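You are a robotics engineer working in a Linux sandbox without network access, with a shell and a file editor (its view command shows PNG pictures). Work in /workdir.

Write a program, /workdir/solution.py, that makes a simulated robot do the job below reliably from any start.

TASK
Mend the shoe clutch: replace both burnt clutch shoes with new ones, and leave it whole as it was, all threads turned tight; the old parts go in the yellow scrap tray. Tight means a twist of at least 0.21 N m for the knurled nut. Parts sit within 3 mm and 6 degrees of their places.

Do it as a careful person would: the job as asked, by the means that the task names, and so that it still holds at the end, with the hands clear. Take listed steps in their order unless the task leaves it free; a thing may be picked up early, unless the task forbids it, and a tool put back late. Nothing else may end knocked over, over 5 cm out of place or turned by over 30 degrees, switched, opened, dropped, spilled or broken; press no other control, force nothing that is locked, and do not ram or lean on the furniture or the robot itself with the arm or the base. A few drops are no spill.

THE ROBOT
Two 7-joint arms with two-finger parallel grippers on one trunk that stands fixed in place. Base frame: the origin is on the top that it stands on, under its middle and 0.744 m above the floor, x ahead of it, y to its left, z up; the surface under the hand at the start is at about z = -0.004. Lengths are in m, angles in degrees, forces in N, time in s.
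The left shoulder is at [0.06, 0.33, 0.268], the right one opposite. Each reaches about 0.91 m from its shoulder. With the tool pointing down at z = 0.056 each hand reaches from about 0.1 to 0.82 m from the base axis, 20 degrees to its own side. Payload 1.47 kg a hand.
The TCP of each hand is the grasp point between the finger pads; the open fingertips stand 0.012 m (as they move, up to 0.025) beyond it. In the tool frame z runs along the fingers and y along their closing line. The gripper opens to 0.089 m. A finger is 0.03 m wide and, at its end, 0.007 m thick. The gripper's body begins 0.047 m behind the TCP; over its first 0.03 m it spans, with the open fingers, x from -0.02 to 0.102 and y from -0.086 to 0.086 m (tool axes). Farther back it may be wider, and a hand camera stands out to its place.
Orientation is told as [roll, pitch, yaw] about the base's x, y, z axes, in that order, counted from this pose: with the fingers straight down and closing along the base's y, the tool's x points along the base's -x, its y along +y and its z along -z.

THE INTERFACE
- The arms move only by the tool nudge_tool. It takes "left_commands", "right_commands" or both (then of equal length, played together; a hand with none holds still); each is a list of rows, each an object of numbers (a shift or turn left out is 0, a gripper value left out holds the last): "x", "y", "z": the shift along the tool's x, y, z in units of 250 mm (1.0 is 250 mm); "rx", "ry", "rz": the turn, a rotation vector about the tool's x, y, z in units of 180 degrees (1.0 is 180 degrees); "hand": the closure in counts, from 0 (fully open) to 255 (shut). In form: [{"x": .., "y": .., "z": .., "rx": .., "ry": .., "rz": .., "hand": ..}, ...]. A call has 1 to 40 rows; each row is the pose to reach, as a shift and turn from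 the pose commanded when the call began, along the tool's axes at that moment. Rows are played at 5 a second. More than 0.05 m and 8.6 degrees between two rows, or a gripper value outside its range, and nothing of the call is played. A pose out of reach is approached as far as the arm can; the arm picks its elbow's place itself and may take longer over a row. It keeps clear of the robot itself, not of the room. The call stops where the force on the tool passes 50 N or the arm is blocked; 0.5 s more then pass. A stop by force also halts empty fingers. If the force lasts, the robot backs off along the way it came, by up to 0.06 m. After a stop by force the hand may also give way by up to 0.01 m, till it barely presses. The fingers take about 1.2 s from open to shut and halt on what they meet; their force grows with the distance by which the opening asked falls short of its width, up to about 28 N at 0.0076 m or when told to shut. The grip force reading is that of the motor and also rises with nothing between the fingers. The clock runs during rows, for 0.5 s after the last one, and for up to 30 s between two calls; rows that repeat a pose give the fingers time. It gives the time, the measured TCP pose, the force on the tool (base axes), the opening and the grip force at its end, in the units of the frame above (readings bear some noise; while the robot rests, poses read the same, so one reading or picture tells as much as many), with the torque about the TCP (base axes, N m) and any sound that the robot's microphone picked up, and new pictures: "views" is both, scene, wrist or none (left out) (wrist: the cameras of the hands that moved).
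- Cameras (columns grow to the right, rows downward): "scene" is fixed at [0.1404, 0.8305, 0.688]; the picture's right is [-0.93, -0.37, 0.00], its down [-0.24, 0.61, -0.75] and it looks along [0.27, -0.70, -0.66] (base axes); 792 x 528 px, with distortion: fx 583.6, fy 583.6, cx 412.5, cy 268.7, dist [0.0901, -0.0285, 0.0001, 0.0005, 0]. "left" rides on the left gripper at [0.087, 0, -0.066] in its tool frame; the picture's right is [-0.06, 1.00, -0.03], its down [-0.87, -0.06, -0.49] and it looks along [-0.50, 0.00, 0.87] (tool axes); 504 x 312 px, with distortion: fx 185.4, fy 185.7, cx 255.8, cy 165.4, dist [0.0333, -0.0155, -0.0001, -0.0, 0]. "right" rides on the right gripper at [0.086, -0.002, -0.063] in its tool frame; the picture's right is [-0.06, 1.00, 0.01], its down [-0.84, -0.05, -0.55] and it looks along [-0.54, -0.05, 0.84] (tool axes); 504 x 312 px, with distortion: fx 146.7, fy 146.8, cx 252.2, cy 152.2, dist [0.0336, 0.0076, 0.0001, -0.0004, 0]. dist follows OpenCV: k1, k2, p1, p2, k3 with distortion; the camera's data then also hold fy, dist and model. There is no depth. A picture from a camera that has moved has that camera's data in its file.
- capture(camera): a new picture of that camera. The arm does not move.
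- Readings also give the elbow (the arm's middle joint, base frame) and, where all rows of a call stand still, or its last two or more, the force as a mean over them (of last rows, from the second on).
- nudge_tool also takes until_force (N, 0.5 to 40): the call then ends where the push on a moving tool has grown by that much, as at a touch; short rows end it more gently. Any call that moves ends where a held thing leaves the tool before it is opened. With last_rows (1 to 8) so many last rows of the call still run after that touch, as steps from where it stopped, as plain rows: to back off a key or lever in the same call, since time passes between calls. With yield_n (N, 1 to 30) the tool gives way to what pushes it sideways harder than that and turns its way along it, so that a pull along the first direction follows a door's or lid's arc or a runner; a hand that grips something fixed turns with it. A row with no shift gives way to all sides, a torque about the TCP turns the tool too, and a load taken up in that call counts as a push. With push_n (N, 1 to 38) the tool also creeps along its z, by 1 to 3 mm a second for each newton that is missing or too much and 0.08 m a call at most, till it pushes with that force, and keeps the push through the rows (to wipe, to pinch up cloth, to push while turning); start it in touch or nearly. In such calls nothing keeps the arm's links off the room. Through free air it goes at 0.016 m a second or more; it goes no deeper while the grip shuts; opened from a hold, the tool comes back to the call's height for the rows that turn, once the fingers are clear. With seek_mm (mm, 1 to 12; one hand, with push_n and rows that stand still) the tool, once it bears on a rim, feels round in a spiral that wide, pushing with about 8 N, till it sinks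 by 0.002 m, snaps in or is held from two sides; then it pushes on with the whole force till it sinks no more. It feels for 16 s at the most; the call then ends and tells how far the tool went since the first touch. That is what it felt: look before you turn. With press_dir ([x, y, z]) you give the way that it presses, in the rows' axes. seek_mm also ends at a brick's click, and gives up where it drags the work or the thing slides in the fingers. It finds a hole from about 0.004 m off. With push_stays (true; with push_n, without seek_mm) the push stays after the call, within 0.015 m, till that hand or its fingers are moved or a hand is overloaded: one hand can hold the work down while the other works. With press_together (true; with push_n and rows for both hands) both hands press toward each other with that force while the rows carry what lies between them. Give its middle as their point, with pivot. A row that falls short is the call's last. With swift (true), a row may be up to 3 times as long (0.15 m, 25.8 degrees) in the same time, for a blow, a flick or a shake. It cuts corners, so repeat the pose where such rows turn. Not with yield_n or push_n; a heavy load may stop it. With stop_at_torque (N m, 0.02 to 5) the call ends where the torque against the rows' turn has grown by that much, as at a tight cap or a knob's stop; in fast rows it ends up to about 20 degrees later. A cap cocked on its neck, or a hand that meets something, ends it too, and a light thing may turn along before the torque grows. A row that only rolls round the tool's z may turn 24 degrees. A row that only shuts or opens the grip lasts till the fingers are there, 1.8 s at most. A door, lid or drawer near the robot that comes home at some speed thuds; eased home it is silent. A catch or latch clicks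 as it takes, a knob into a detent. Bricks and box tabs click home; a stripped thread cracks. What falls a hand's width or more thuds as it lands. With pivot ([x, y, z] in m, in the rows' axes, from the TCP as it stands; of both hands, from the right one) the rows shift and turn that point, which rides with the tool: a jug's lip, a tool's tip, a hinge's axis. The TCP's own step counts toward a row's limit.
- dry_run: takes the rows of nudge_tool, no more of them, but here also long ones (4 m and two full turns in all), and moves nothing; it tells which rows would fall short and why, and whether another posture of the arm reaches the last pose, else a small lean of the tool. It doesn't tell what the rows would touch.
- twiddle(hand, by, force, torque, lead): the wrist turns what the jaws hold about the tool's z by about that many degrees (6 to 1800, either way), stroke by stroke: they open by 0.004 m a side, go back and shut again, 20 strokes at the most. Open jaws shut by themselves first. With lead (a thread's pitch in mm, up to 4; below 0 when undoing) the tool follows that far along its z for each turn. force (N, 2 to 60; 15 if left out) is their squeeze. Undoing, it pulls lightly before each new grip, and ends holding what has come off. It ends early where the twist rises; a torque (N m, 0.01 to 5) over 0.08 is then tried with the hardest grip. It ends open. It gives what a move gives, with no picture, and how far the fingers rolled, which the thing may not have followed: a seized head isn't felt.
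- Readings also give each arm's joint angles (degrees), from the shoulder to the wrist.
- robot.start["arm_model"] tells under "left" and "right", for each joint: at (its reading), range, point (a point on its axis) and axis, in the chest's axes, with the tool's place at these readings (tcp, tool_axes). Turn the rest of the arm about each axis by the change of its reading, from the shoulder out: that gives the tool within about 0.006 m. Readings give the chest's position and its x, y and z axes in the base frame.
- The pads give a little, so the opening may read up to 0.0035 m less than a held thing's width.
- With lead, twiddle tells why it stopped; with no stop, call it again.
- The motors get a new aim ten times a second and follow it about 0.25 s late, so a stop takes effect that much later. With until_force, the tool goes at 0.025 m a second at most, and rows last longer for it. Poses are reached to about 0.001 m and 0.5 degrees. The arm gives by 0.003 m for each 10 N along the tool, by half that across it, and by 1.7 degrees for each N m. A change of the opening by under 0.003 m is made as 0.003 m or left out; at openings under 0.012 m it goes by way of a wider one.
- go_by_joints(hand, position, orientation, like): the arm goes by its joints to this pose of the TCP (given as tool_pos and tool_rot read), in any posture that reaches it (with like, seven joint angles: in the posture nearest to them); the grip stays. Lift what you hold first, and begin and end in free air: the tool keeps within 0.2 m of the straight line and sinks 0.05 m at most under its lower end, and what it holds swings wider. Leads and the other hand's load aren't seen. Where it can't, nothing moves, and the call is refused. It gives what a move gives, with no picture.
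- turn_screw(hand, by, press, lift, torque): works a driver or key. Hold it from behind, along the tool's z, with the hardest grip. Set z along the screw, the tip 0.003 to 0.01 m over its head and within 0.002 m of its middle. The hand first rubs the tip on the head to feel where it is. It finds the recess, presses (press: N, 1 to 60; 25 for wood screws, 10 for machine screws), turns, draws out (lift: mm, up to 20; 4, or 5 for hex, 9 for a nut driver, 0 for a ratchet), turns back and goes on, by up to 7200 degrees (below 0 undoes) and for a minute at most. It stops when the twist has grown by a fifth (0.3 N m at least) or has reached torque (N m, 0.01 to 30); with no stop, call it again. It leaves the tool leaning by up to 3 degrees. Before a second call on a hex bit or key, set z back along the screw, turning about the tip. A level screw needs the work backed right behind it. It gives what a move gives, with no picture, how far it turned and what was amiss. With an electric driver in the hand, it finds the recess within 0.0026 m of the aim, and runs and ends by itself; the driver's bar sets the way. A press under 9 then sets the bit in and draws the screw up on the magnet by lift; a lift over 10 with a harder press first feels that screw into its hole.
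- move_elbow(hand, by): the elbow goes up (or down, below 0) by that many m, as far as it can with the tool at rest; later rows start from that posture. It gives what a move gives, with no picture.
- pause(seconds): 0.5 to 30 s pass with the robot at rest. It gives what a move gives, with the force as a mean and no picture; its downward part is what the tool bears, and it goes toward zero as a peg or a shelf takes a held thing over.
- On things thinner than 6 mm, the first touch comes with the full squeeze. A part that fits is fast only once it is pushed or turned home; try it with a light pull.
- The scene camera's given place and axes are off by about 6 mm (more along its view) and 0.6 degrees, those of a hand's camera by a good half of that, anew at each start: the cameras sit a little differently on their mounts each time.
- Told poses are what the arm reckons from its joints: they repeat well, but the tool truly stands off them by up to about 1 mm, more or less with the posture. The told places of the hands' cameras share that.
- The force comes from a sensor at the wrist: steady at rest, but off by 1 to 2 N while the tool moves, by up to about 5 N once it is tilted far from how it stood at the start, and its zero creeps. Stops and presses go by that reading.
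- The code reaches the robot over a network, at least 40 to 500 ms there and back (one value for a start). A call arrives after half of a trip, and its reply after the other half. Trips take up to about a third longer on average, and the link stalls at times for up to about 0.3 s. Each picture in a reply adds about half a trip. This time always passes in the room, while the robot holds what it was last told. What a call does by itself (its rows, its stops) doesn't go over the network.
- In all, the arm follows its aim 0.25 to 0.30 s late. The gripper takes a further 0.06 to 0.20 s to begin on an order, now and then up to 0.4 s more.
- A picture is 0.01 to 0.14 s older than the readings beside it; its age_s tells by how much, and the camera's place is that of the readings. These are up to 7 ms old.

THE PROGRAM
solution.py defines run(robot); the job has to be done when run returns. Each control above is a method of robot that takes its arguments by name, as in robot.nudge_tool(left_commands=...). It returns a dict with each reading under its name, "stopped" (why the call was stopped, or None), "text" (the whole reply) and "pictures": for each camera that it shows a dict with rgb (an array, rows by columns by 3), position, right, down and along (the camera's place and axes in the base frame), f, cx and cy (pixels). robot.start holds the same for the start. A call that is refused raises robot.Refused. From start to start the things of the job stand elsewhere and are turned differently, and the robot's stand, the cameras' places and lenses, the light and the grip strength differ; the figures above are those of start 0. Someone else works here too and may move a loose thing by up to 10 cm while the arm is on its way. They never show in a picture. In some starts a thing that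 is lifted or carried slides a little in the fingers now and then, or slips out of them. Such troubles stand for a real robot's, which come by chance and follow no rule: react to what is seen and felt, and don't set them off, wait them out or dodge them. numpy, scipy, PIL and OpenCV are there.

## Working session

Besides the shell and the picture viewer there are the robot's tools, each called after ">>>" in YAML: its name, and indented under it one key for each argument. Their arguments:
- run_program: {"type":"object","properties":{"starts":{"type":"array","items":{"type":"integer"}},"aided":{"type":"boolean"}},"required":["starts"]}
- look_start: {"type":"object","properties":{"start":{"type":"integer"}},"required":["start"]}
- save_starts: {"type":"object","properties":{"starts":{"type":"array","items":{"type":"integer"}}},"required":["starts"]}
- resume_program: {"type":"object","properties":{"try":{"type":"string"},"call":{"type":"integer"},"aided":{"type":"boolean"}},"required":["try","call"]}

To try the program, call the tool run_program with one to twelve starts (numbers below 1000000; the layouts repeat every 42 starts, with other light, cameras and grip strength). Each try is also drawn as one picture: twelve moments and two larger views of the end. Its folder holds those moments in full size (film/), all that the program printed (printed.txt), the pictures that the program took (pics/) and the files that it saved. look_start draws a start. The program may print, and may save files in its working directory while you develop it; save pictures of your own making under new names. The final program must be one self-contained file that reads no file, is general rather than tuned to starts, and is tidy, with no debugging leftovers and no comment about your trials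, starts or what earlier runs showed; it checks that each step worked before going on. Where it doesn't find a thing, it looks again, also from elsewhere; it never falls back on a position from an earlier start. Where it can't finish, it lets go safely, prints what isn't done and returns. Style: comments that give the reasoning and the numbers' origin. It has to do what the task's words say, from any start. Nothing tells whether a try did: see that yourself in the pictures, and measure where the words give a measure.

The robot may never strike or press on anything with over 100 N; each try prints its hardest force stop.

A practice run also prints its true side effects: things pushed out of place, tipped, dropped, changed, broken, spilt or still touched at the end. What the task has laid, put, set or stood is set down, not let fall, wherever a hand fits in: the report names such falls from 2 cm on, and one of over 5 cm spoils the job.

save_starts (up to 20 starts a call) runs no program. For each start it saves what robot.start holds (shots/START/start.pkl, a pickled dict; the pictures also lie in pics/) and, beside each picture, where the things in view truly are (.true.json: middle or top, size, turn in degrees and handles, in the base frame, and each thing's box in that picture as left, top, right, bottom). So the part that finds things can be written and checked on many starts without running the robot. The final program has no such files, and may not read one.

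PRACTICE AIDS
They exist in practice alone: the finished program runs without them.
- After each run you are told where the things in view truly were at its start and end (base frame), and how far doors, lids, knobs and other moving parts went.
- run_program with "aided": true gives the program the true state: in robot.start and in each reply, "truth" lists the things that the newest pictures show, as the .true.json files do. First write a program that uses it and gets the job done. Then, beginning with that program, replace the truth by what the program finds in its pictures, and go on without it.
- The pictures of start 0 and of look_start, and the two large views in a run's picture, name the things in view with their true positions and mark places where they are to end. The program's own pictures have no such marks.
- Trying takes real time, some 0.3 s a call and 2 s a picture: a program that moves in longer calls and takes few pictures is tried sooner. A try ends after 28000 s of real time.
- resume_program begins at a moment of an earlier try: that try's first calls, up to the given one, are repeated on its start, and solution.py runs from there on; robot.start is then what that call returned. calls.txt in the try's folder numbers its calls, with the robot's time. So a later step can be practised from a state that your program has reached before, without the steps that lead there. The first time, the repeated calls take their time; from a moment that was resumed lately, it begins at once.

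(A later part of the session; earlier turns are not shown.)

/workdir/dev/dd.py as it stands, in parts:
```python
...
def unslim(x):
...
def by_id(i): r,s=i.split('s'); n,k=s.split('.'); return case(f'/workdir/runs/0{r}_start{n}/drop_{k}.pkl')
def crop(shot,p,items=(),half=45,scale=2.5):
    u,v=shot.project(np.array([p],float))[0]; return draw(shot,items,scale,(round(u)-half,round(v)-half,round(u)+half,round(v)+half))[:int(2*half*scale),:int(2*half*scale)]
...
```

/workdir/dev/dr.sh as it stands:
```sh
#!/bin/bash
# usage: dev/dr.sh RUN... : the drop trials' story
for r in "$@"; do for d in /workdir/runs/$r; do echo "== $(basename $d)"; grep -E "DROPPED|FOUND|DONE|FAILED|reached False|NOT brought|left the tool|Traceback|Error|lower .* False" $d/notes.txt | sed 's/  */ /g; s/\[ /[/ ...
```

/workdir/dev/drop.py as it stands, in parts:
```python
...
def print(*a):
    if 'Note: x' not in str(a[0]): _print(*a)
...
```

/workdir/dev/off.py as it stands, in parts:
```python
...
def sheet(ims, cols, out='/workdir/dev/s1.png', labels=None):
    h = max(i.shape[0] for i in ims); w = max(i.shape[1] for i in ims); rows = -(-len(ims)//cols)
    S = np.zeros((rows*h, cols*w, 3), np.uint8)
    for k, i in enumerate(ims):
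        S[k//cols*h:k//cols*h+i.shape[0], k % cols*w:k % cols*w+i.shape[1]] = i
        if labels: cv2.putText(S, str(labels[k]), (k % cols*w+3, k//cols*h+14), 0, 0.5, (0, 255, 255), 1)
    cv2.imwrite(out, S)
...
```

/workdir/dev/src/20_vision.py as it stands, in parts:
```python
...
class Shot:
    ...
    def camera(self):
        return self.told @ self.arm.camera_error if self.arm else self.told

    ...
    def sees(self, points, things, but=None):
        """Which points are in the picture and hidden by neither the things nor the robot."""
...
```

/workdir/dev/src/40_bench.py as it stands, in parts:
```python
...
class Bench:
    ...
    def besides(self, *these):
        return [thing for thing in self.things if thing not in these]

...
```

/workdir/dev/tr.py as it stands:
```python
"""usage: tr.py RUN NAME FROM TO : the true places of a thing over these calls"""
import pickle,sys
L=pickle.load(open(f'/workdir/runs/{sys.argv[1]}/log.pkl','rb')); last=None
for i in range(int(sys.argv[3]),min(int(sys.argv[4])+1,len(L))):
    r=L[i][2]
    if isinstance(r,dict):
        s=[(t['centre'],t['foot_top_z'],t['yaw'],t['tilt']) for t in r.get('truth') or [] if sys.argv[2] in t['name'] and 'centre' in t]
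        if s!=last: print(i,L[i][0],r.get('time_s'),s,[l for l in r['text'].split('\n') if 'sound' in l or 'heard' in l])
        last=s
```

>>> run_program:
  starts: [0,1,2,3,5,7,9,12]
  aided: true

```text
start 0: the program ran to its end; ended at 2770 s after 1004 calls; force stops 0; side effects: none; picture: runs/031_start0/film.png
truly, at the start (base frame, m): side plate middle [0.284, 0.101, 0.056], turned -90.0 degrees; clutch drum middle [0.285, 0.101, 0.055], turned -90.0 degrees; relined clutch shoe middle [0.305, -0.019, 0.006], turned -68.0 degrees; relined clutch shoe middle [0.233, -0.16, 0.006], turned -24.0 degrees; knurled nut middle [0.285, 0.101, 0.085], turned -90.0 degrees; burnt clutch shoe middle [0.301, 0.13, 0.04], turned 60.0 degrees; yellow scrap tray top [0.249, 0.406, 0.0], turned -97.0 degrees; leaflet middle [0.569, -0.004, 0.128], turned -97.0 degrees; yellow scrap tray middle [0.249, 0.406, 0.01], turned -97.0 degrees; wheel hood middle [0.291, -0.361, 0.067], turned -84.0 degrees
truly, at the end (base frame, m): side plate middle [0.284, 0.101, 0.056], turned -90.0 degrees; clutch drum middle [0.285, 0.101, 0.055], turned -90.0 degrees; relined clutch shoe middle [0.406, 0.102, 0.006], turned -160.0 degrees; relined clutch shoe middle [0.325, -0.019, 0.006], turned 80.0 degrees; knurled nut middle [0.439, 0.23, 0.011], turned -82.0 degrees; yellow scrap tray top [0.249, 0.406, 0.0], turned -97.0 degrees; leaflet middle [0.571, -0.003, 0.128], turned -96.0 degrees; wheel hood middle [0.291, -0.361, 0.067], turned -84.0 degrees; peg holder middle [0.358, -0.409, 0.013], turned -84.0 degrees
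Note: the new shoe slipped out of the fingers; looking for it.
Note: the new shoe slipped out of the fingers; looking for it.
The clutch is mended.

start 1: the program ran to its end; ended at 1437 s after 520 calls; force stops 0; side effects: none; picture: runs/031_start1/film.png
truly, at the start (base frame, m): side plate middle [0.279, 0.164, 0.057], turned -146.0 degrees; clutch drum middle [0.28, 0.164, 0.055], turned -146.0 degrees; relined clutch shoe middle [0.188, 0.063, 0.006], turned 48.0 degrees; relined clutch shoe middle [0.165, -0.001, 0.006], turned 54.0 degrees; relined clutch shoe middle [0.26, 0.193, 0.04], turned 124.0 degrees; knurled nut middle [0.28, 0.164, 0.086], turned -146.0 degrees; yellow scrap tray top [0.506, 0.355, 0.0], turned -135.0 degrees; leaflet middle [0.466, -0.033, 0.129], turned -150.0 degrees; yellow scrap tray middle [0.506, 0.355, 0.01], turned -135.0 degrees
truly, at the end (base frame, m): side plate middle [0.279, 0.164, 0.057], turned -146.0 degrees; clutch drum middle [0.28, 0.164, 0.055], turned -146.0 degrees; relined clutch shoe middle [0.336, 0.298, 0.006], turned -140.0 degrees; relined clutch shoe middle [0.236, 0.303, 0.006], turned -19.0 degrees; knurled nut middle [0.131, 0.282, 0.011], turned 108.0 degrees; burnt clutch shoe middle [0.265, 0.134, 0.04], turned -116.0 degrees; burnt clutch shoe middle [0.313, 0.166, 0.04], turned 4.0 degrees; yellow scrap tray top [0.506, 0.355, 0.0], turned -135.0 degrees; yellow scrap tray middle [0.506, 0.355, 0.01], turned -135.0 degrees; leaflet middle [0.466, -0.033, 0.129], turned -150.0 degrees
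  diff_b_a = subtract(b, a)
The clutch is mended.

start 2: the program ran to its end; ended at 1222 s after 521 calls; force stops 0; side effects: none; picture: runs/031_start2/film.png
truly, at the start (base frame, m): side plate middle [0.255, 0.206, 0.056], turned -92.0 degrees; clutch drum middle [0.255, 0.207, 0.055], turned -92.0 degrees; relined clutch shoe middle [0.292, -0.046, 0.006], turned 131.0 degrees; relined clutch shoe middle [0.131, 0.201, 0.006], turned 136.0 degrees; relined clutch shoe middle [0.22, 0.207, 0.04], turned 178.0 degrees; knurled nut middle [0.255, 0.207, 0.085], turned -92.0 degrees; burnt clutch shoe middle [0.271, 0.177, 0.04], turned -62.0 degrees; yellow scrap tray top [0.253, 0.517, 0.0], turned -105.0 degrees; leaflet middle [0.511, 0.171, 0.128], turned -76.0 degrees; yellow scrap tray middle [0.253, 0.517, 0.01], turned -105.0 degrees; wheel hood middle [0.284, -0.235, 0.067], turned -98.0 degrees
truly, at the end (base frame, m): side plate middle [0.255, 0.206, 0.056], turned -92.0 degrees; clutch drum middle [0.255, 0.207, 0.055], turned -92.0 degrees; relined clutch shoe middle [0.132, 0.129, 0.006], turned 20.0 degrees; relined clutch shoe middle [0.352, 0.024, 0.006], turned 160.0 degrees; relined clutch shoe middle [0.22, 0.208, 0.04], turned 178.0 degrees; knurled nut middle [0.255, 0.207, 0.085], turned -177.0 degrees; burnt clutch shoe middle [0.271, 0.177, 0.04], turned -62.0 degrees; burnt clutch shoe middle [0.273, 0.235, 0.04], turned 58.0 degrees; yellow scrap tray top [0.253, 0.517, 0.0], turned -105.0 degrees; leaflet middle [0.511, 0.171, 0.128], turned -76.0 degrees; yellow scrap tray middle [0.253, 0.517, 0.01], turned -105.0 degrees
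Note: the new shoe slipped out of the fingers; looking for it.
The nut took 0.33 N m.
The clutch is mended.

start 3: the program ran to its end; ended at 1510 s after 580 calls; force stops 0; side effects: none; picture: runs/031_start3/film.png
truly, at the start (base frame, m): side plate middle [0.2, 0.172, 0.051], turned -143.0 degrees; clutch drum middle [0.201, 0.172, 0.049], turned -143.0 degrees; relined clutch shoe middle [0.254, 0.289, 0.0], turned 65.0 degrees; relined clutch shoe middle [0.121, 0.105, 0.0], turned 34.0 degrees; knurled nut middle [0.201, 0.172, 0.08], turned -143.0 degrees; yellow scrap tray top [0.441, 0.373, -0.006], turned -155.0 degrees; leaflet middle [0.422, -0.015, 0.123], turned -140.0 degrees; yellow scrap tray middle [0.441, 0.373, 0.004], turned -155.0 degrees
truly, at the end (base frame, m): side plate middle [0.2, 0.172, 0.051], turned -143.0 degrees; clutch drum middle [0.201, 0.172, 0.049], turned -143.0 degrees; relined clutch shoe middle [0.273, 0.277, 0.0], turned -120.0 degrees; relined clutch shoe middle [0.346, 0.181, 0.0], turned -180.0 degrees; knurled nut middle [0.201, 0.172, 0.08], turned 89.0 degrees; burnt clutch shoe middle [0.187, 0.141, 0.034], turned -113.0 degrees; burnt clutch shoe middle [0.234, 0.176, 0.034], turned 7.0 degrees; yellow scrap tray top [0.441, 0.373, -0.006], turned -155.0 degrees; leaflet middle [0.423, -0.017, 0.123], turned -140.0 degrees; yellow scrap tray middle [0.441, 0.373, 0.004], turned -155.0 degrees
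The nut took 0.34 N m.
The clutch is mended.

start 5: the program ran to its end; ended at 1534 s after 554 calls; force stops 0; side effects: none; picture: runs/031_start5/film.png
truly, at the start (base frame, m): side plate middle [0.293, 0.115, 0.053], turned -99.0 degrees; clutch drum middle [0.293, 0.115, 0.051], turned -99.0 degrees; relined clutch shoe middle [0.119, -0.071, 0.002], turned -144.0 degrees; relined clutch shoe middle [0.212, -0.071, 0.002], turned 155.0 degrees; knurled nut middle [0.293, 0.115, 0.082], turned -99.0 degrees; burnt clutch shoe middle [0.314, 0.141, 0.036], turned 51.0 degrees; yellow scrap tray top [0.308, 0.399, -0.004], turned -114.0 degrees; leaflet middle [0.54, 0.121, 0.125], turned -100.0 degrees; yellow scrap tray middle [0.308, 0.399, 0.006], turned -114.0 degrees; wheel hood middle [0.219, -0.273, 0.064], turned -136.0 degrees
truly, at the end (base frame, m): side plate middle [0.293, 0.115, 0.053], turned -99.0 degrees; clutch drum middle [0.293, 0.115, 0.051], turned -98.0 degrees; relined clutch shoe middle [0.334, -0.013, 0.002], turned -100.0 degrees; relined clutch shoe middle [0.17, 0.113, 0.002], turned -160.0 degrees; knurled nut middle [0.428, 0.146, 0.007], turned -12.0 degrees; yellow scrap tray top [0.308, 0.399, -0.004], turned -114.0 degrees; leaflet middle [0.541, 0.121, 0.125], turned -100.0 degrees; wheel hood middle [0.219, -0.273, 0.064], turned -136.0 degrees; peg holder middle [0.223, -0.355, 0.009], turned -136.0 degrees; tool rest middle [0.184, -0.394, 0.032], turned -136.0 degrees; yellow scrap tray middle [0.308, 0.399, 0.006], turned -114.0 degrees
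Note: the new shoe slipped out of the fingers; looking for it.
The clutch is mended.

start 7: the program ran to its end; ended at 2974 s after 1144 calls; force stops 0; side effects: sc nut on the floor; picture: runs/031_start7/film.png
truly, at the start (base frame, m): side plate middle [0.3, 0.121, 0.052], turned -101.0 degrees; clutch drum middle [0.301, 0.122, 0.05], turned -101.0 degrees; relined clutch shoe middle [0.294, -0.047, 0.001], turned -172.0 degrees; relined clutch shoe middle [0.168, 0.001, 0.001], turned -18.0 degrees; relined clutch shoe middle [0.267, 0.128, 0.035], turned 169.0 degrees; knurled nut middle [0.301, 0.122, 0.081], turned -101.0 degrees; burnt clutch shoe middle [0.323, 0.147, 0.035], turned 49.0 degrees; yellow scrap tray top [0.354, 0.428, -0.005], turned -112.0 degrees; leaflet middle [0.496, 0.076, 0.124], turned -94.0 degrees; yellow scrap tray middle [0.354, 0.428, 0.005], turned -112.0 degrees; wheel hood middle [0.258, -0.309, 0.063], turned -106.0 degrees
truly, at the end (base frame, m): side plate middle [0.3, 0.121, 0.052], turned -101.0 degrees; clutch drum middle [0.301, 0.122, 0.05], turned -101.0 degrees; relined clutch shoe middle [0.143, 0.051, 0.001], turned 160.0 degrees; relined clutch shoe middle [0.186, 0.166, 0.001], turned 140.0 degrees; yellow scrap tray top [0.356, 0.43, -0.005], turned -113.0 degrees; leaflet middle [0.491, 0.08, 0.124], turned -95.0 degrees; wheel hood middle [0.258, -0.309, 0.063], turned -106.0 degrees
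Note: the new shoe slipped out of the fingers; looking for it.
Note: the new shoe slipped out of the fingers; looking for it.
The clutch is mended.

start 9: the program ran to its end; ended at 2091 s after 855 calls; force stops 0; side effects: none; picture: runs/031_start9/film.png
truly, at the start (base frame, m): side plate middle [0.256, 0.144, 0.052], turned -80.0 degrees; clutch drum middle [0.256, 0.144, 0.051], turned -80.0 degrees; relined clutch shoe middle [0.369, -0.139, 0.001], turned 152.0 degrees; relined clutch shoe middle [0.043, 0.126, 0.001], turned -45.0 degrees; knurled nut middle [0.256, 0.144, 0.081], turned -80.0 degrees; burnt clutch shoe middle [0.268, 0.176, 0.035], turned 70.0 degrees; yellow scrap tray top [0.221, 0.436, -0.005], turned -64.0 degrees; leaflet middle [0.503, 0.295, 0.124], turned -85.0 degrees; yellow scrap tray middle [0.221, 0.436, 0.005], turned -64.0 degrees; wheel hood middle [0.374, -0.295, 0.063], turned -85.0 degrees
truly, at the end (base frame, m): side plate middle [0.256, 0.144, 0.052], turned -80.0 degrees; clutch drum middle [0.256, 0.144, 0.051], turned -80.0 degrees; relined clutch shoe middle [0.13, 0.061, 0.001], turned -100.0 degrees; relined clutch shoe middle [0.238, 0.019, 0.001], turned 80.0 degrees; knurled nut middle [0.599, -0.204, 0.006], turned -23.0 degrees; burnt clutch shoe middle [0.278, 0.119, 0.035], turned -50.0 degrees; yellow scrap tray top [0.221, 0.436, -0.005], turned -64.0 degrees; yellow scrap tray middle [0.221, 0.436, 0.005], turned -64.0 degrees; leaflet middle [0.503, 0.295, 0.124], turned -85.0 degrees
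Note: the new shoe slipped out of the fingers; looking for it.
Note: the new shoe slipped out of the fingers; looking for it.
Note: the new shoe slipped out of the fingers; looking for it.
Note: the new shoe slipped out of the fingers; looking for it.
The clutch is mended.

start 12: the program ran to its end; ended at 1604 s after 629 calls; force stops 0; side effects: none; picture: runs/031_start12/film.png
truly, at the start (base frame, m): side plate middle [0.218, 0.22, 0.055], turned -81.0 degrees; clutch drum middle [0.218, 0.221, 0.053], turned -81.0 degrees; relined clutch shoe middle [0.082, 0.142, 0.004], turned 153.0 degrees; relined clutch shoe middle [0.253, 0.008, 0.004], turned 69.0 degrees; knurled nut middle [0.218, 0.221, 0.084], turned -81.0 degrees; burnt clutch shoe middle [0.24, 0.195, 0.038], turned -51.0 degrees; burnt clutch shoe middle [0.23, 0.252, 0.038], turned 69.0 degrees; leaflet middle [0.526, 0.3, 0.127], turned -78.0 degrees; yellow scrap tray middle [0.178, 0.497, 0.008], turned -84.0 degrees; wheel hood middle [0.305, -0.239, 0.066], turned -80.0 degrees
truly, at the end (base frame, m): side plate middle [0.218, 0.22, 0.055], turned -81.0 degrees; clutch drum middle [0.218, 0.221, 0.053], turned -81.0 degrees; relined clutch shoe middle [0.112, 0.123, 0.004], turned 0.0 degrees; relined clutch shoe middle [0.317, 0.116, 0.004], turned -100.0 degrees; relined clutch shoe middle [0.184, 0.215, 0.038], turned -171.0 degrees; knurled nut middle [0.218, 0.221, 0.084], turned -52.0 degrees; burnt clutch shoe middle [0.239, 0.195, 0.038], turned -51.0 degrees; burnt clutch shoe middle [0.23, 0.252, 0.038], turned 69.0 degrees; yellow scrap tray top [0.178, 0.497, -0.002], turned -84.0 degrees; leaflet middle [0.527, 0.3, 0.127], turned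 -78.0 degrees; yellow scrap tray middle [0.178, 0.497, 0.008], turned -84.0 degrees
The nut took 0.36 N m.
The clutch is mended.
```

```bash
cd /workdir; grep -hE "DONE|FAILED" runs/031_*/notes.txt | sed 's/  */ /g; s/\[ /[/g; s/ \]/]/g; s/ t=[0-9.]*//; s/true-est //' | cut -c1-110; dev/dr.sh 031_start1 031_start5 | grep -v "new shoe"
```

```text
[726] FAILED the nut could not be moved | [343.8 257.88 -45.35] yaw 0.1 tilt 0
[761] DONE new shoe 97 s | [0.28 0.77 0.89] yaw 0.4 tilt 0
[817] DONE new shoe 157 s | [-0.52 -0.79 0.89] yaw -0.0 tilt 0
[910] DONE new shoe 269 s | [0.25 -0.34 0.89] yaw -0.0 tilt 0
[1001] DONE new shoe 284 s | [-0.16 -0.4 0.89] yaw 0.3 tilt 0
[133] DONE nut 83 s | [-0.03 -0.9 -0.3] yaw 0.0 tilt 0
[188] DONE new shoe 179 s | [0.39 -0.34 -0.3] yaw 0.2 tilt 0
[264] DONE new shoe 259 s | [0.81 0.47 -0.3] yaw 0.2 tilt 0
[299] FAILED no hand has room to move the nut | [-18.48 -78.3 -25.53] yaw -0.3 tilt 90
[427] DONE new shoe 332 s | [1.12 -0.44 -0.3] yaw 0.0 tilt 0
[517] DONE new shoe 246 s | [1.36 0.02 -0.3] yaw 0.5 tilt 0
[142] DONE nut 62 s | [-0.49 0.68 0.27] yaw 0.0 tilt 0
[260] DONE new shoe 330 s | [-0.19 -0.02 0.27] yaw -0.2 tilt 0
[342] DONE new shoe 210 s | [0.38 -0.53 0.27] yaw 0.1 tilt 0
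[373] DONE nut 69 s | [-0.5 -0.44 0.27] yaw 0.0 tilt 0
[480] DONE new shoe 317 s | [0.43 0. 0.27] yaw 0.4 tilt 0
[532] DONE new shoe 149 s | [-0.76 0.26 0.27] yaw 0.1 tilt 0
[164] DONE nut 83 s | [0.16 -0.27 0.73] yaw 0.0 tilt 0
[249] DONE new shoe 217 s | [0.71 1.02 0.73] yaw 0.0 tilt 180
[313] DONE new shoe 174 s | [-1.29 0.37 0.73] yaw 0.0 tilt 0
[341] DONE nut 61 s | [0.13 0.18 0.73] yaw 0.0 tilt 180
[376] DONE new shoe 103 s | [27.23 69.66 68.73] yaw -1.1 tilt 109
[415] DONE new shoe 105 s | [87.48 77.42 34.73] yaw 8.2 tilt 0
[144] DONE nut 76 s | [0.46 -0.82 -0.36] yaw 0.0 tilt 180
[190] DONE new shoe 123 s | [-10.94 -2.17 -0.36] yaw 12.7 tilt 0
[291] DONE new shoe 324 s | [-149.62 118.55 -0.36] yaw 12.6 tilt 0
[320] DONE nut 64 s | [0.33 -0.35 -0.36] yaw 0.0 tilt 0
[374] DONE new shoe 135 s | [0.51 -0.06 -0.36] yaw 0.0 tilt 0
[488] DONE new shoe 343 s | [0.79 0.19 -0.36] yaw -0.3 tilt 0
[175] FAILED no hand has room to move the nut | [141.07 -29.15 -4.88] yaw 0.2 tilt 90
[289] DONE new shoe 307 s | [-0.23 -0.31 0.73] yaw -0.2 tilt 0
[384] DONE new shoe 309 s | [-0.21 0.5 0.73] yaw 0.0 tilt 0
[435] DONE new shoe 143 s | [-1.67 -0.34 0.73] yaw -0.1 tilt 0
[551] DONE new shoe 321 s | [0.33 -0.17 0.73] yaw -0.2 tilt 0
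[142] DONE nut 71 s | [-0.4 -0. 0.16] yaw 0.0 tilt 180
[205] DONE new shoe 169 s | [0.13 0.18 0.16] yaw 0.1 tilt 0
[296] DONE new shoe 229 s | [0.38 -0.25 0.16] yaw -0.1 tilt 0
[992] FAILED the nut could not be moved | [-1593.62 -1024.93 -743.57] yaw -0.2 tilt 90
[1047] DONE new shoe 158 s | [-0.04 0.16 0.16] yaw -0.0 tilt 0
[1141] DONE new shoe 274 s | [-0.7 0.1 0.16] yaw 0.0 tilt 0
[161] DONE nut 146 s | [-1.3 1.08 -0.16] yaw 0.0 tilt 0
[377] DONE new shoe 623 s | [-0.47 0.38 -0.16] yaw 0.3 tilt 0
[432] DONE new shoe 154 s | [0.38 0.03 -0.16] yaw -0.3 tilt 0
[736] FAILED the nut could not be moved | [261.67 614.58 1.7] yaw 0.1 tilt 90
[797] DONE new shoe 146 s | [-0.52 0.5 -0.16] yaw 0.2 tilt 0
[852] DONE new shoe 139 s | [0.19 -0.03 -0.16] yaw 0.3 tilt 0
== 031_start1
[105] DROPPED nut 159.98 58.37 50.67
[116] FOUND 0 nut True 1 z 0 tilt 0 xz 0.0 cpu 6 | [0.93 -0.55 -0.42] yaw 0.0 tilt 0
[133] DONE nut 83 s | [-0.03 -0.9 -0.3] yaw 0.0 tilt 0
[278] DROPPED nut 117.94 95.69 55.00
[299] FOUND 5 nut True 4 z 30 tilt 50 xz 0.7 cpu 19 | [-18.48 -78.3 -25.53] yaw -0.3 tilt 90
[299] FAILED no hand has room to move the nut | [-18.48 -78.3 -25.53] yaw -0.3 tilt 90
[363] FOUND 7 nut True 4 z 58 tilt 87 xz -1.0 cpu 19 | [-206.8 106.23 -49.72] yaw -0.2 tilt 90
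[472] FOUND 9 nut True 6 z 24 tilt 83 xz -1.0 cpu 35 | [-351.57 -134.09 -15.64] yaw 0.3 tilt 90
== 031_start5
[120] DROPPED nut 115.93 68.48 45.71
[175] FOUND 0 nut True 6 z 17 tilt 89 xz -1.0 cpu 36 | [141.07 -29.15 -4.88] yaw 0.2 tilt 90
[175] FAILED no hand has room to move the nut | [141.07 -29.15 -4.88] yaw 0.2 tilt 90
[332] SLIP
[348] SLIP
[403] FOUND 8 nut True 4 z 30 tilt 128 xz -0.8 cpu 18 | [281.43 -190.14 -13.] yaw 0.4 tilt 90
[521] FOUND 12 nut True 2 z 36 tilt 127 xz -0.8 cpu 6 | [276.95 -170.37 -19.23] yaw 0.0 tilt 90
```

```bash
cd /workdir && dev/dr.sh 031_start2 031_start3 | cut -c1-105; python3 dev/tr.py 031_start2 nut 430 521 | tail -2 | cut -c1-110; cd dev; cat > e9.py <<'EOF'
"""crops round the true place of the sought thing"""
from dd import *
ims=[];lab=[]
for i in sys.argv[1:]:
    b,t,D=by_id(i); x=D['loose'][0]; c=np.array(x['centre'])*1000
    S=[unslim(y) for r in D['rounds'] for y in r[0]]; S=[s for s in S if s.sees(c[None]+[0,0,8],b.besides(t))[0]]
    S.sort(key=lambda s:norm(s.camera[:3,3]-c)); print(i,x['centre'],x['yaw'],x['tilt'],'from slip %.0f'%norm(c[:2]-D['args'][0][:2,3]),[round(norm(s.camera[:3,3]-c)) for s in S])
    S=(S[:3]+S[-3:])[:6]
    ims+=[crop(s,c,half=25,scale=4) for s in S]+[np.zeros((9,9,3),np.uint8)]*(6-len(S)); lab+=[i]+['']*5
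sheet(ims,6,labels=lab)
EOF
python3 e9.py 31s0.00 31s1.05 31s5.00 31s9.13
```

```text
== 031_start2
[145] DROPPED nut 132.78 92.97 46.02
[151] FOUND 0 nut True 1 z 0 tilt 0 xz -0.0 cpu 5 | [0.21 -0.22 0.93] yaw 0.0 tilt 0
[164] DONE nut 83 s | [0.16 -0.27 0.73] yaw 0.0 tilt 0
[178] DROPPED new shoe 142.99 53.54 53.91
[184] FOUND 1 new shoe True 1 z 20 tilt 180 xz -0.0 cpu 21 | [0.39 0.23 0.97] yaw 0.5 tilt 180
[214] SLIP
[224] FOUND 2 new shoe True 1 z 19 tilt 90 xz 1.0 cpu 23 | [0.08 0.42 -0.08] yaw -3.3 tilt 90
[249] DONE new shoe 217 s | [0.71 1.02 0.73] yaw 0.0 tilt 180
[257] DROPPED new shoe 167.61 90.27 46.77
[263] FOUND 3 new shoe True 1 z 20 tilt 180 xz -0.0 cpu 20 | [-0.09 0.26 0.93] yaw -0.5 tilt 180
[300] FOUND 4 new shoe True 1 z 0 tilt 0 xz -0.0 cpu 24 | [-0.39 -0.15 0.88] yaw -0.1 tilt 0
[313] DONE new shoe 174 s | [-1.29 0.37 0.73] yaw 0.0 tilt 0
[322] DROPPED nut 156.66 69.62 57.73
[328] FOUND 5 nut True 1 z 0 tilt 0 xz 0.0 cpu 7 | [-0.76 0.85 0.94] yaw 0.0 tilt 180
[341] DONE nut 61 s | [0.13 0.18 0.73] yaw 0.0 tilt 180
[350] DROPPED new shoe 164.13 86.45 71.74
[360] FOUND 6 nut True 1 z -0 tilt 0 xz 0.0 cpu 7 | [25.42 6.92 0.96] yaw 0.0 tilt 180
[360] FOUND 7 new shoe True 1 z 0 tilt 0 xz -0.0 cpu 33 | [45.25 45.88 68.93] yaw -8.4 tilt 109
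[376] DONE new shoe 103 s | [27.23 69.66 68.73] yaw -1.1 tilt 109
[387] DROPPED new shoe 187.31 83.00 51.08
[397] FOUND 8 new shoe True 1 z -0 tilt 0 xz 0.0 cpu 24 | [139.46 -84.69 0.98] yaw -9.9 tilt 0
[415] DONE new shoe 105 s | [87.48 77.42 34.73] yaw 8.2 tilt 0
== 031_start3
[119] DROPPED nut 137.77 95.05 48.06
[129] FOUND 0 nut True 1 z -0 tilt 0 xz 0.0 cpu 6 | [0.31 -0.51 -0.47] yaw 0.0 tilt 180
[144] DONE nut 76 s | [0.46 -0.82 -0.36] yaw 0.0 tilt 180
[155] DROPPED new shoe 170.35 87.05 49.69
[174] FOUND 1 new shoe True 2 z 0 tilt 0 xz 0.0 cpu 29 | [-164.61 66.76 -0.55] yaw -14.7 tilt 0
[190] DONE new shoe 123 s | [-10.94 -2.17 -0.36] yaw 12.7 tilt 0
[205] DROPPED new shoe 169.27 85.71 51.22
[211] FOUND 2 new shoe True 1 z 18 tilt 90 xz -1.0 cpu 22 | [-152.64 148.74 34.45] yaw 9.0 tilt 0
[230] FOUND 3 new shoe True 1 z 20 tilt 180 xz 0.0 cpu 13 | [-38.05 142.22 -0.42] yaw -14.8 tilt 0
[255] reached False new shoe left cost 124.95 [97.92 -107. 8.36]
[255] reached False new shoe left cost 124.95 [97.92 -107. 8.36]
[256] reached False new shoe left cost 179.33 [97.92 -107. 8.36]
[277] FOUND 4 new shoe True 1 z -0 tilt 0 xz 0.0 cpu 13 | [149.08 -42.59 -0.44] yaw 7.5 tilt 0
[291] DONE new shoe 324 s | [-149.62 118.55 -0.36] yaw 12.6 tilt 0
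[301] DROPPED nut 141.41 67.35 51.92
[307] FOUND 5 nut True 1 z -0 tilt 0 xz 0.0 cpu 5 | [0.28 -0.2 -0.51] yaw -0.0 tilt 0
[320] DONE nut 64 s | [0.33 -0.35 -0.36] yaw 0.0 tilt 0
[332] DROPPED new shoe 158.63 84.95 65.53
[339] FOUND 6 new shoe True 1 z -0 tilt 0 xz 0.0 cpu 19 | [-0.05 -0.94 -0.37] yaw -0.3 tilt 0
[374] DONE new shoe 135 s | [0.51 -0.06 -0.36] yaw 0.0 tilt 0
[387] DROPPED new shoe 161.90 99.91 46.43
[397] FOUND 7 new shoe True 1 z 18 tilt 90 xz -1.0 cpu 20 | [-0.29 0.73 -4.57] yaw -2.6 tilt 90
[419] FOUND 8 new shoe True 1 z 20 tilt 180 xz 0.0 cpu 20 | [-0.6 -0.92 -0.35] yaw 0.0 tilt 180
[420] reached False new shoe left cost 153.92 [161.6 -7.08 10.35]
[420] reached False new shoe left cost 353.92 [161.6 -7.08 10.35]
[451] reached False new shoe left cost 128.46 [137.14 -93.91 8.36]
[451] reached False new shoe left cost 136.79 [137.14 -93.91 8.36]
[474] FOUND 9 new shoe True 1 z 0 tilt 0 xz -0.0 cpu 14 | [0.48 0.5 -0.6] yaw 0.5 tilt 0
[488] DONE new shoe 343 s | [0.79 0.19 -0.36] yaw -0.3 tilt 0
506 nudge_tool 1196.9 [([0.255, 0.207, 0.085], [0.079, 0.092], -175.0, 180)] []
507 nudge_tool 1198.5 [([0.255, 0.207, 0.085], [0.079, 0.092], -177.0, 180)] []
31s0.00 [0.289, -0.032, 0.022] -18.0 0 from slip 11 [249, 260, 260, 266, 276, 353, 359, 387, 425, 463, 515, 558]
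31s1.05 [0.131, 0.282, 0.011] 108.0 90 from slip 246 [314, 330, 334, 361, 388, 444, 459]
31s5.00 [0.428, 0.146, 0.007] -12.0 90 from slip 56 [236, 236, 253, 257, 260, 268, 271, 292, 369, 372, 438, 459, 541, 582]
31s9.13 [0.599, -0.204, 0.006] -23.0 90 from slip 581 [594, 701]
```

View /workdir/dev/s1.png

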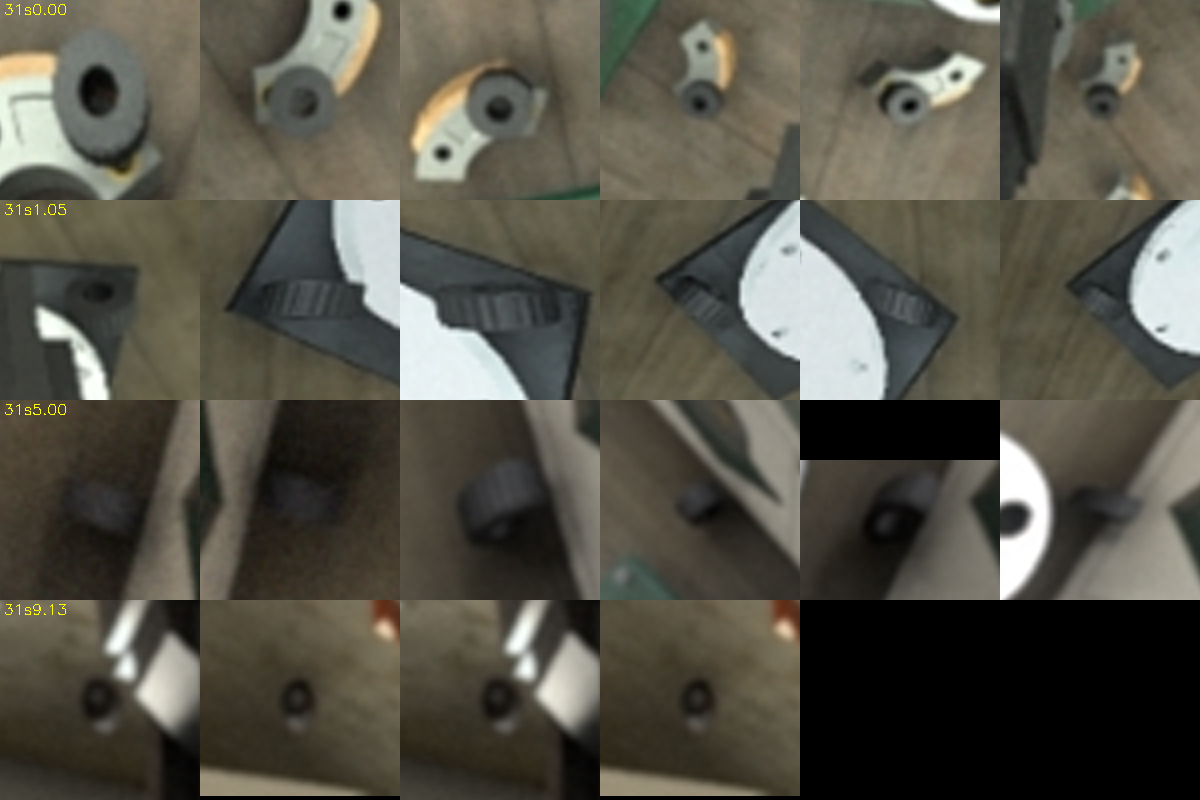

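```bash
cd /workdir && wc -l dev/src/*.py && cat dev/build.sh
```

```text
   134 dev/src/00_head.py
   250 dev/src/10_shapes.py
   287 dev/src/20_vision.py
   335 dev/src/30_arm.py
   423 dev/src/40_bench.py
   395 dev/src/50_handling.py
   264 dev/src/60_job.py
  2088 total
#!/bin/bash
# usage: dev/build.sh [extra files...]   (no extras: the final program)
cd /workdir
python3 - "$@" <<'P'
import sys, glob
parts = sorted(glob.glob('dev/src/*.py')) + sys.argv[1:]
text = '\n\n\n'.join(open(p).read().strip('\n') for p in parts) + '\n'
open('solution.py', 'w').write(text)
compile(text, 'solution.py', 'exec')
print(len(text.split('\n')), 'lines')
P
```

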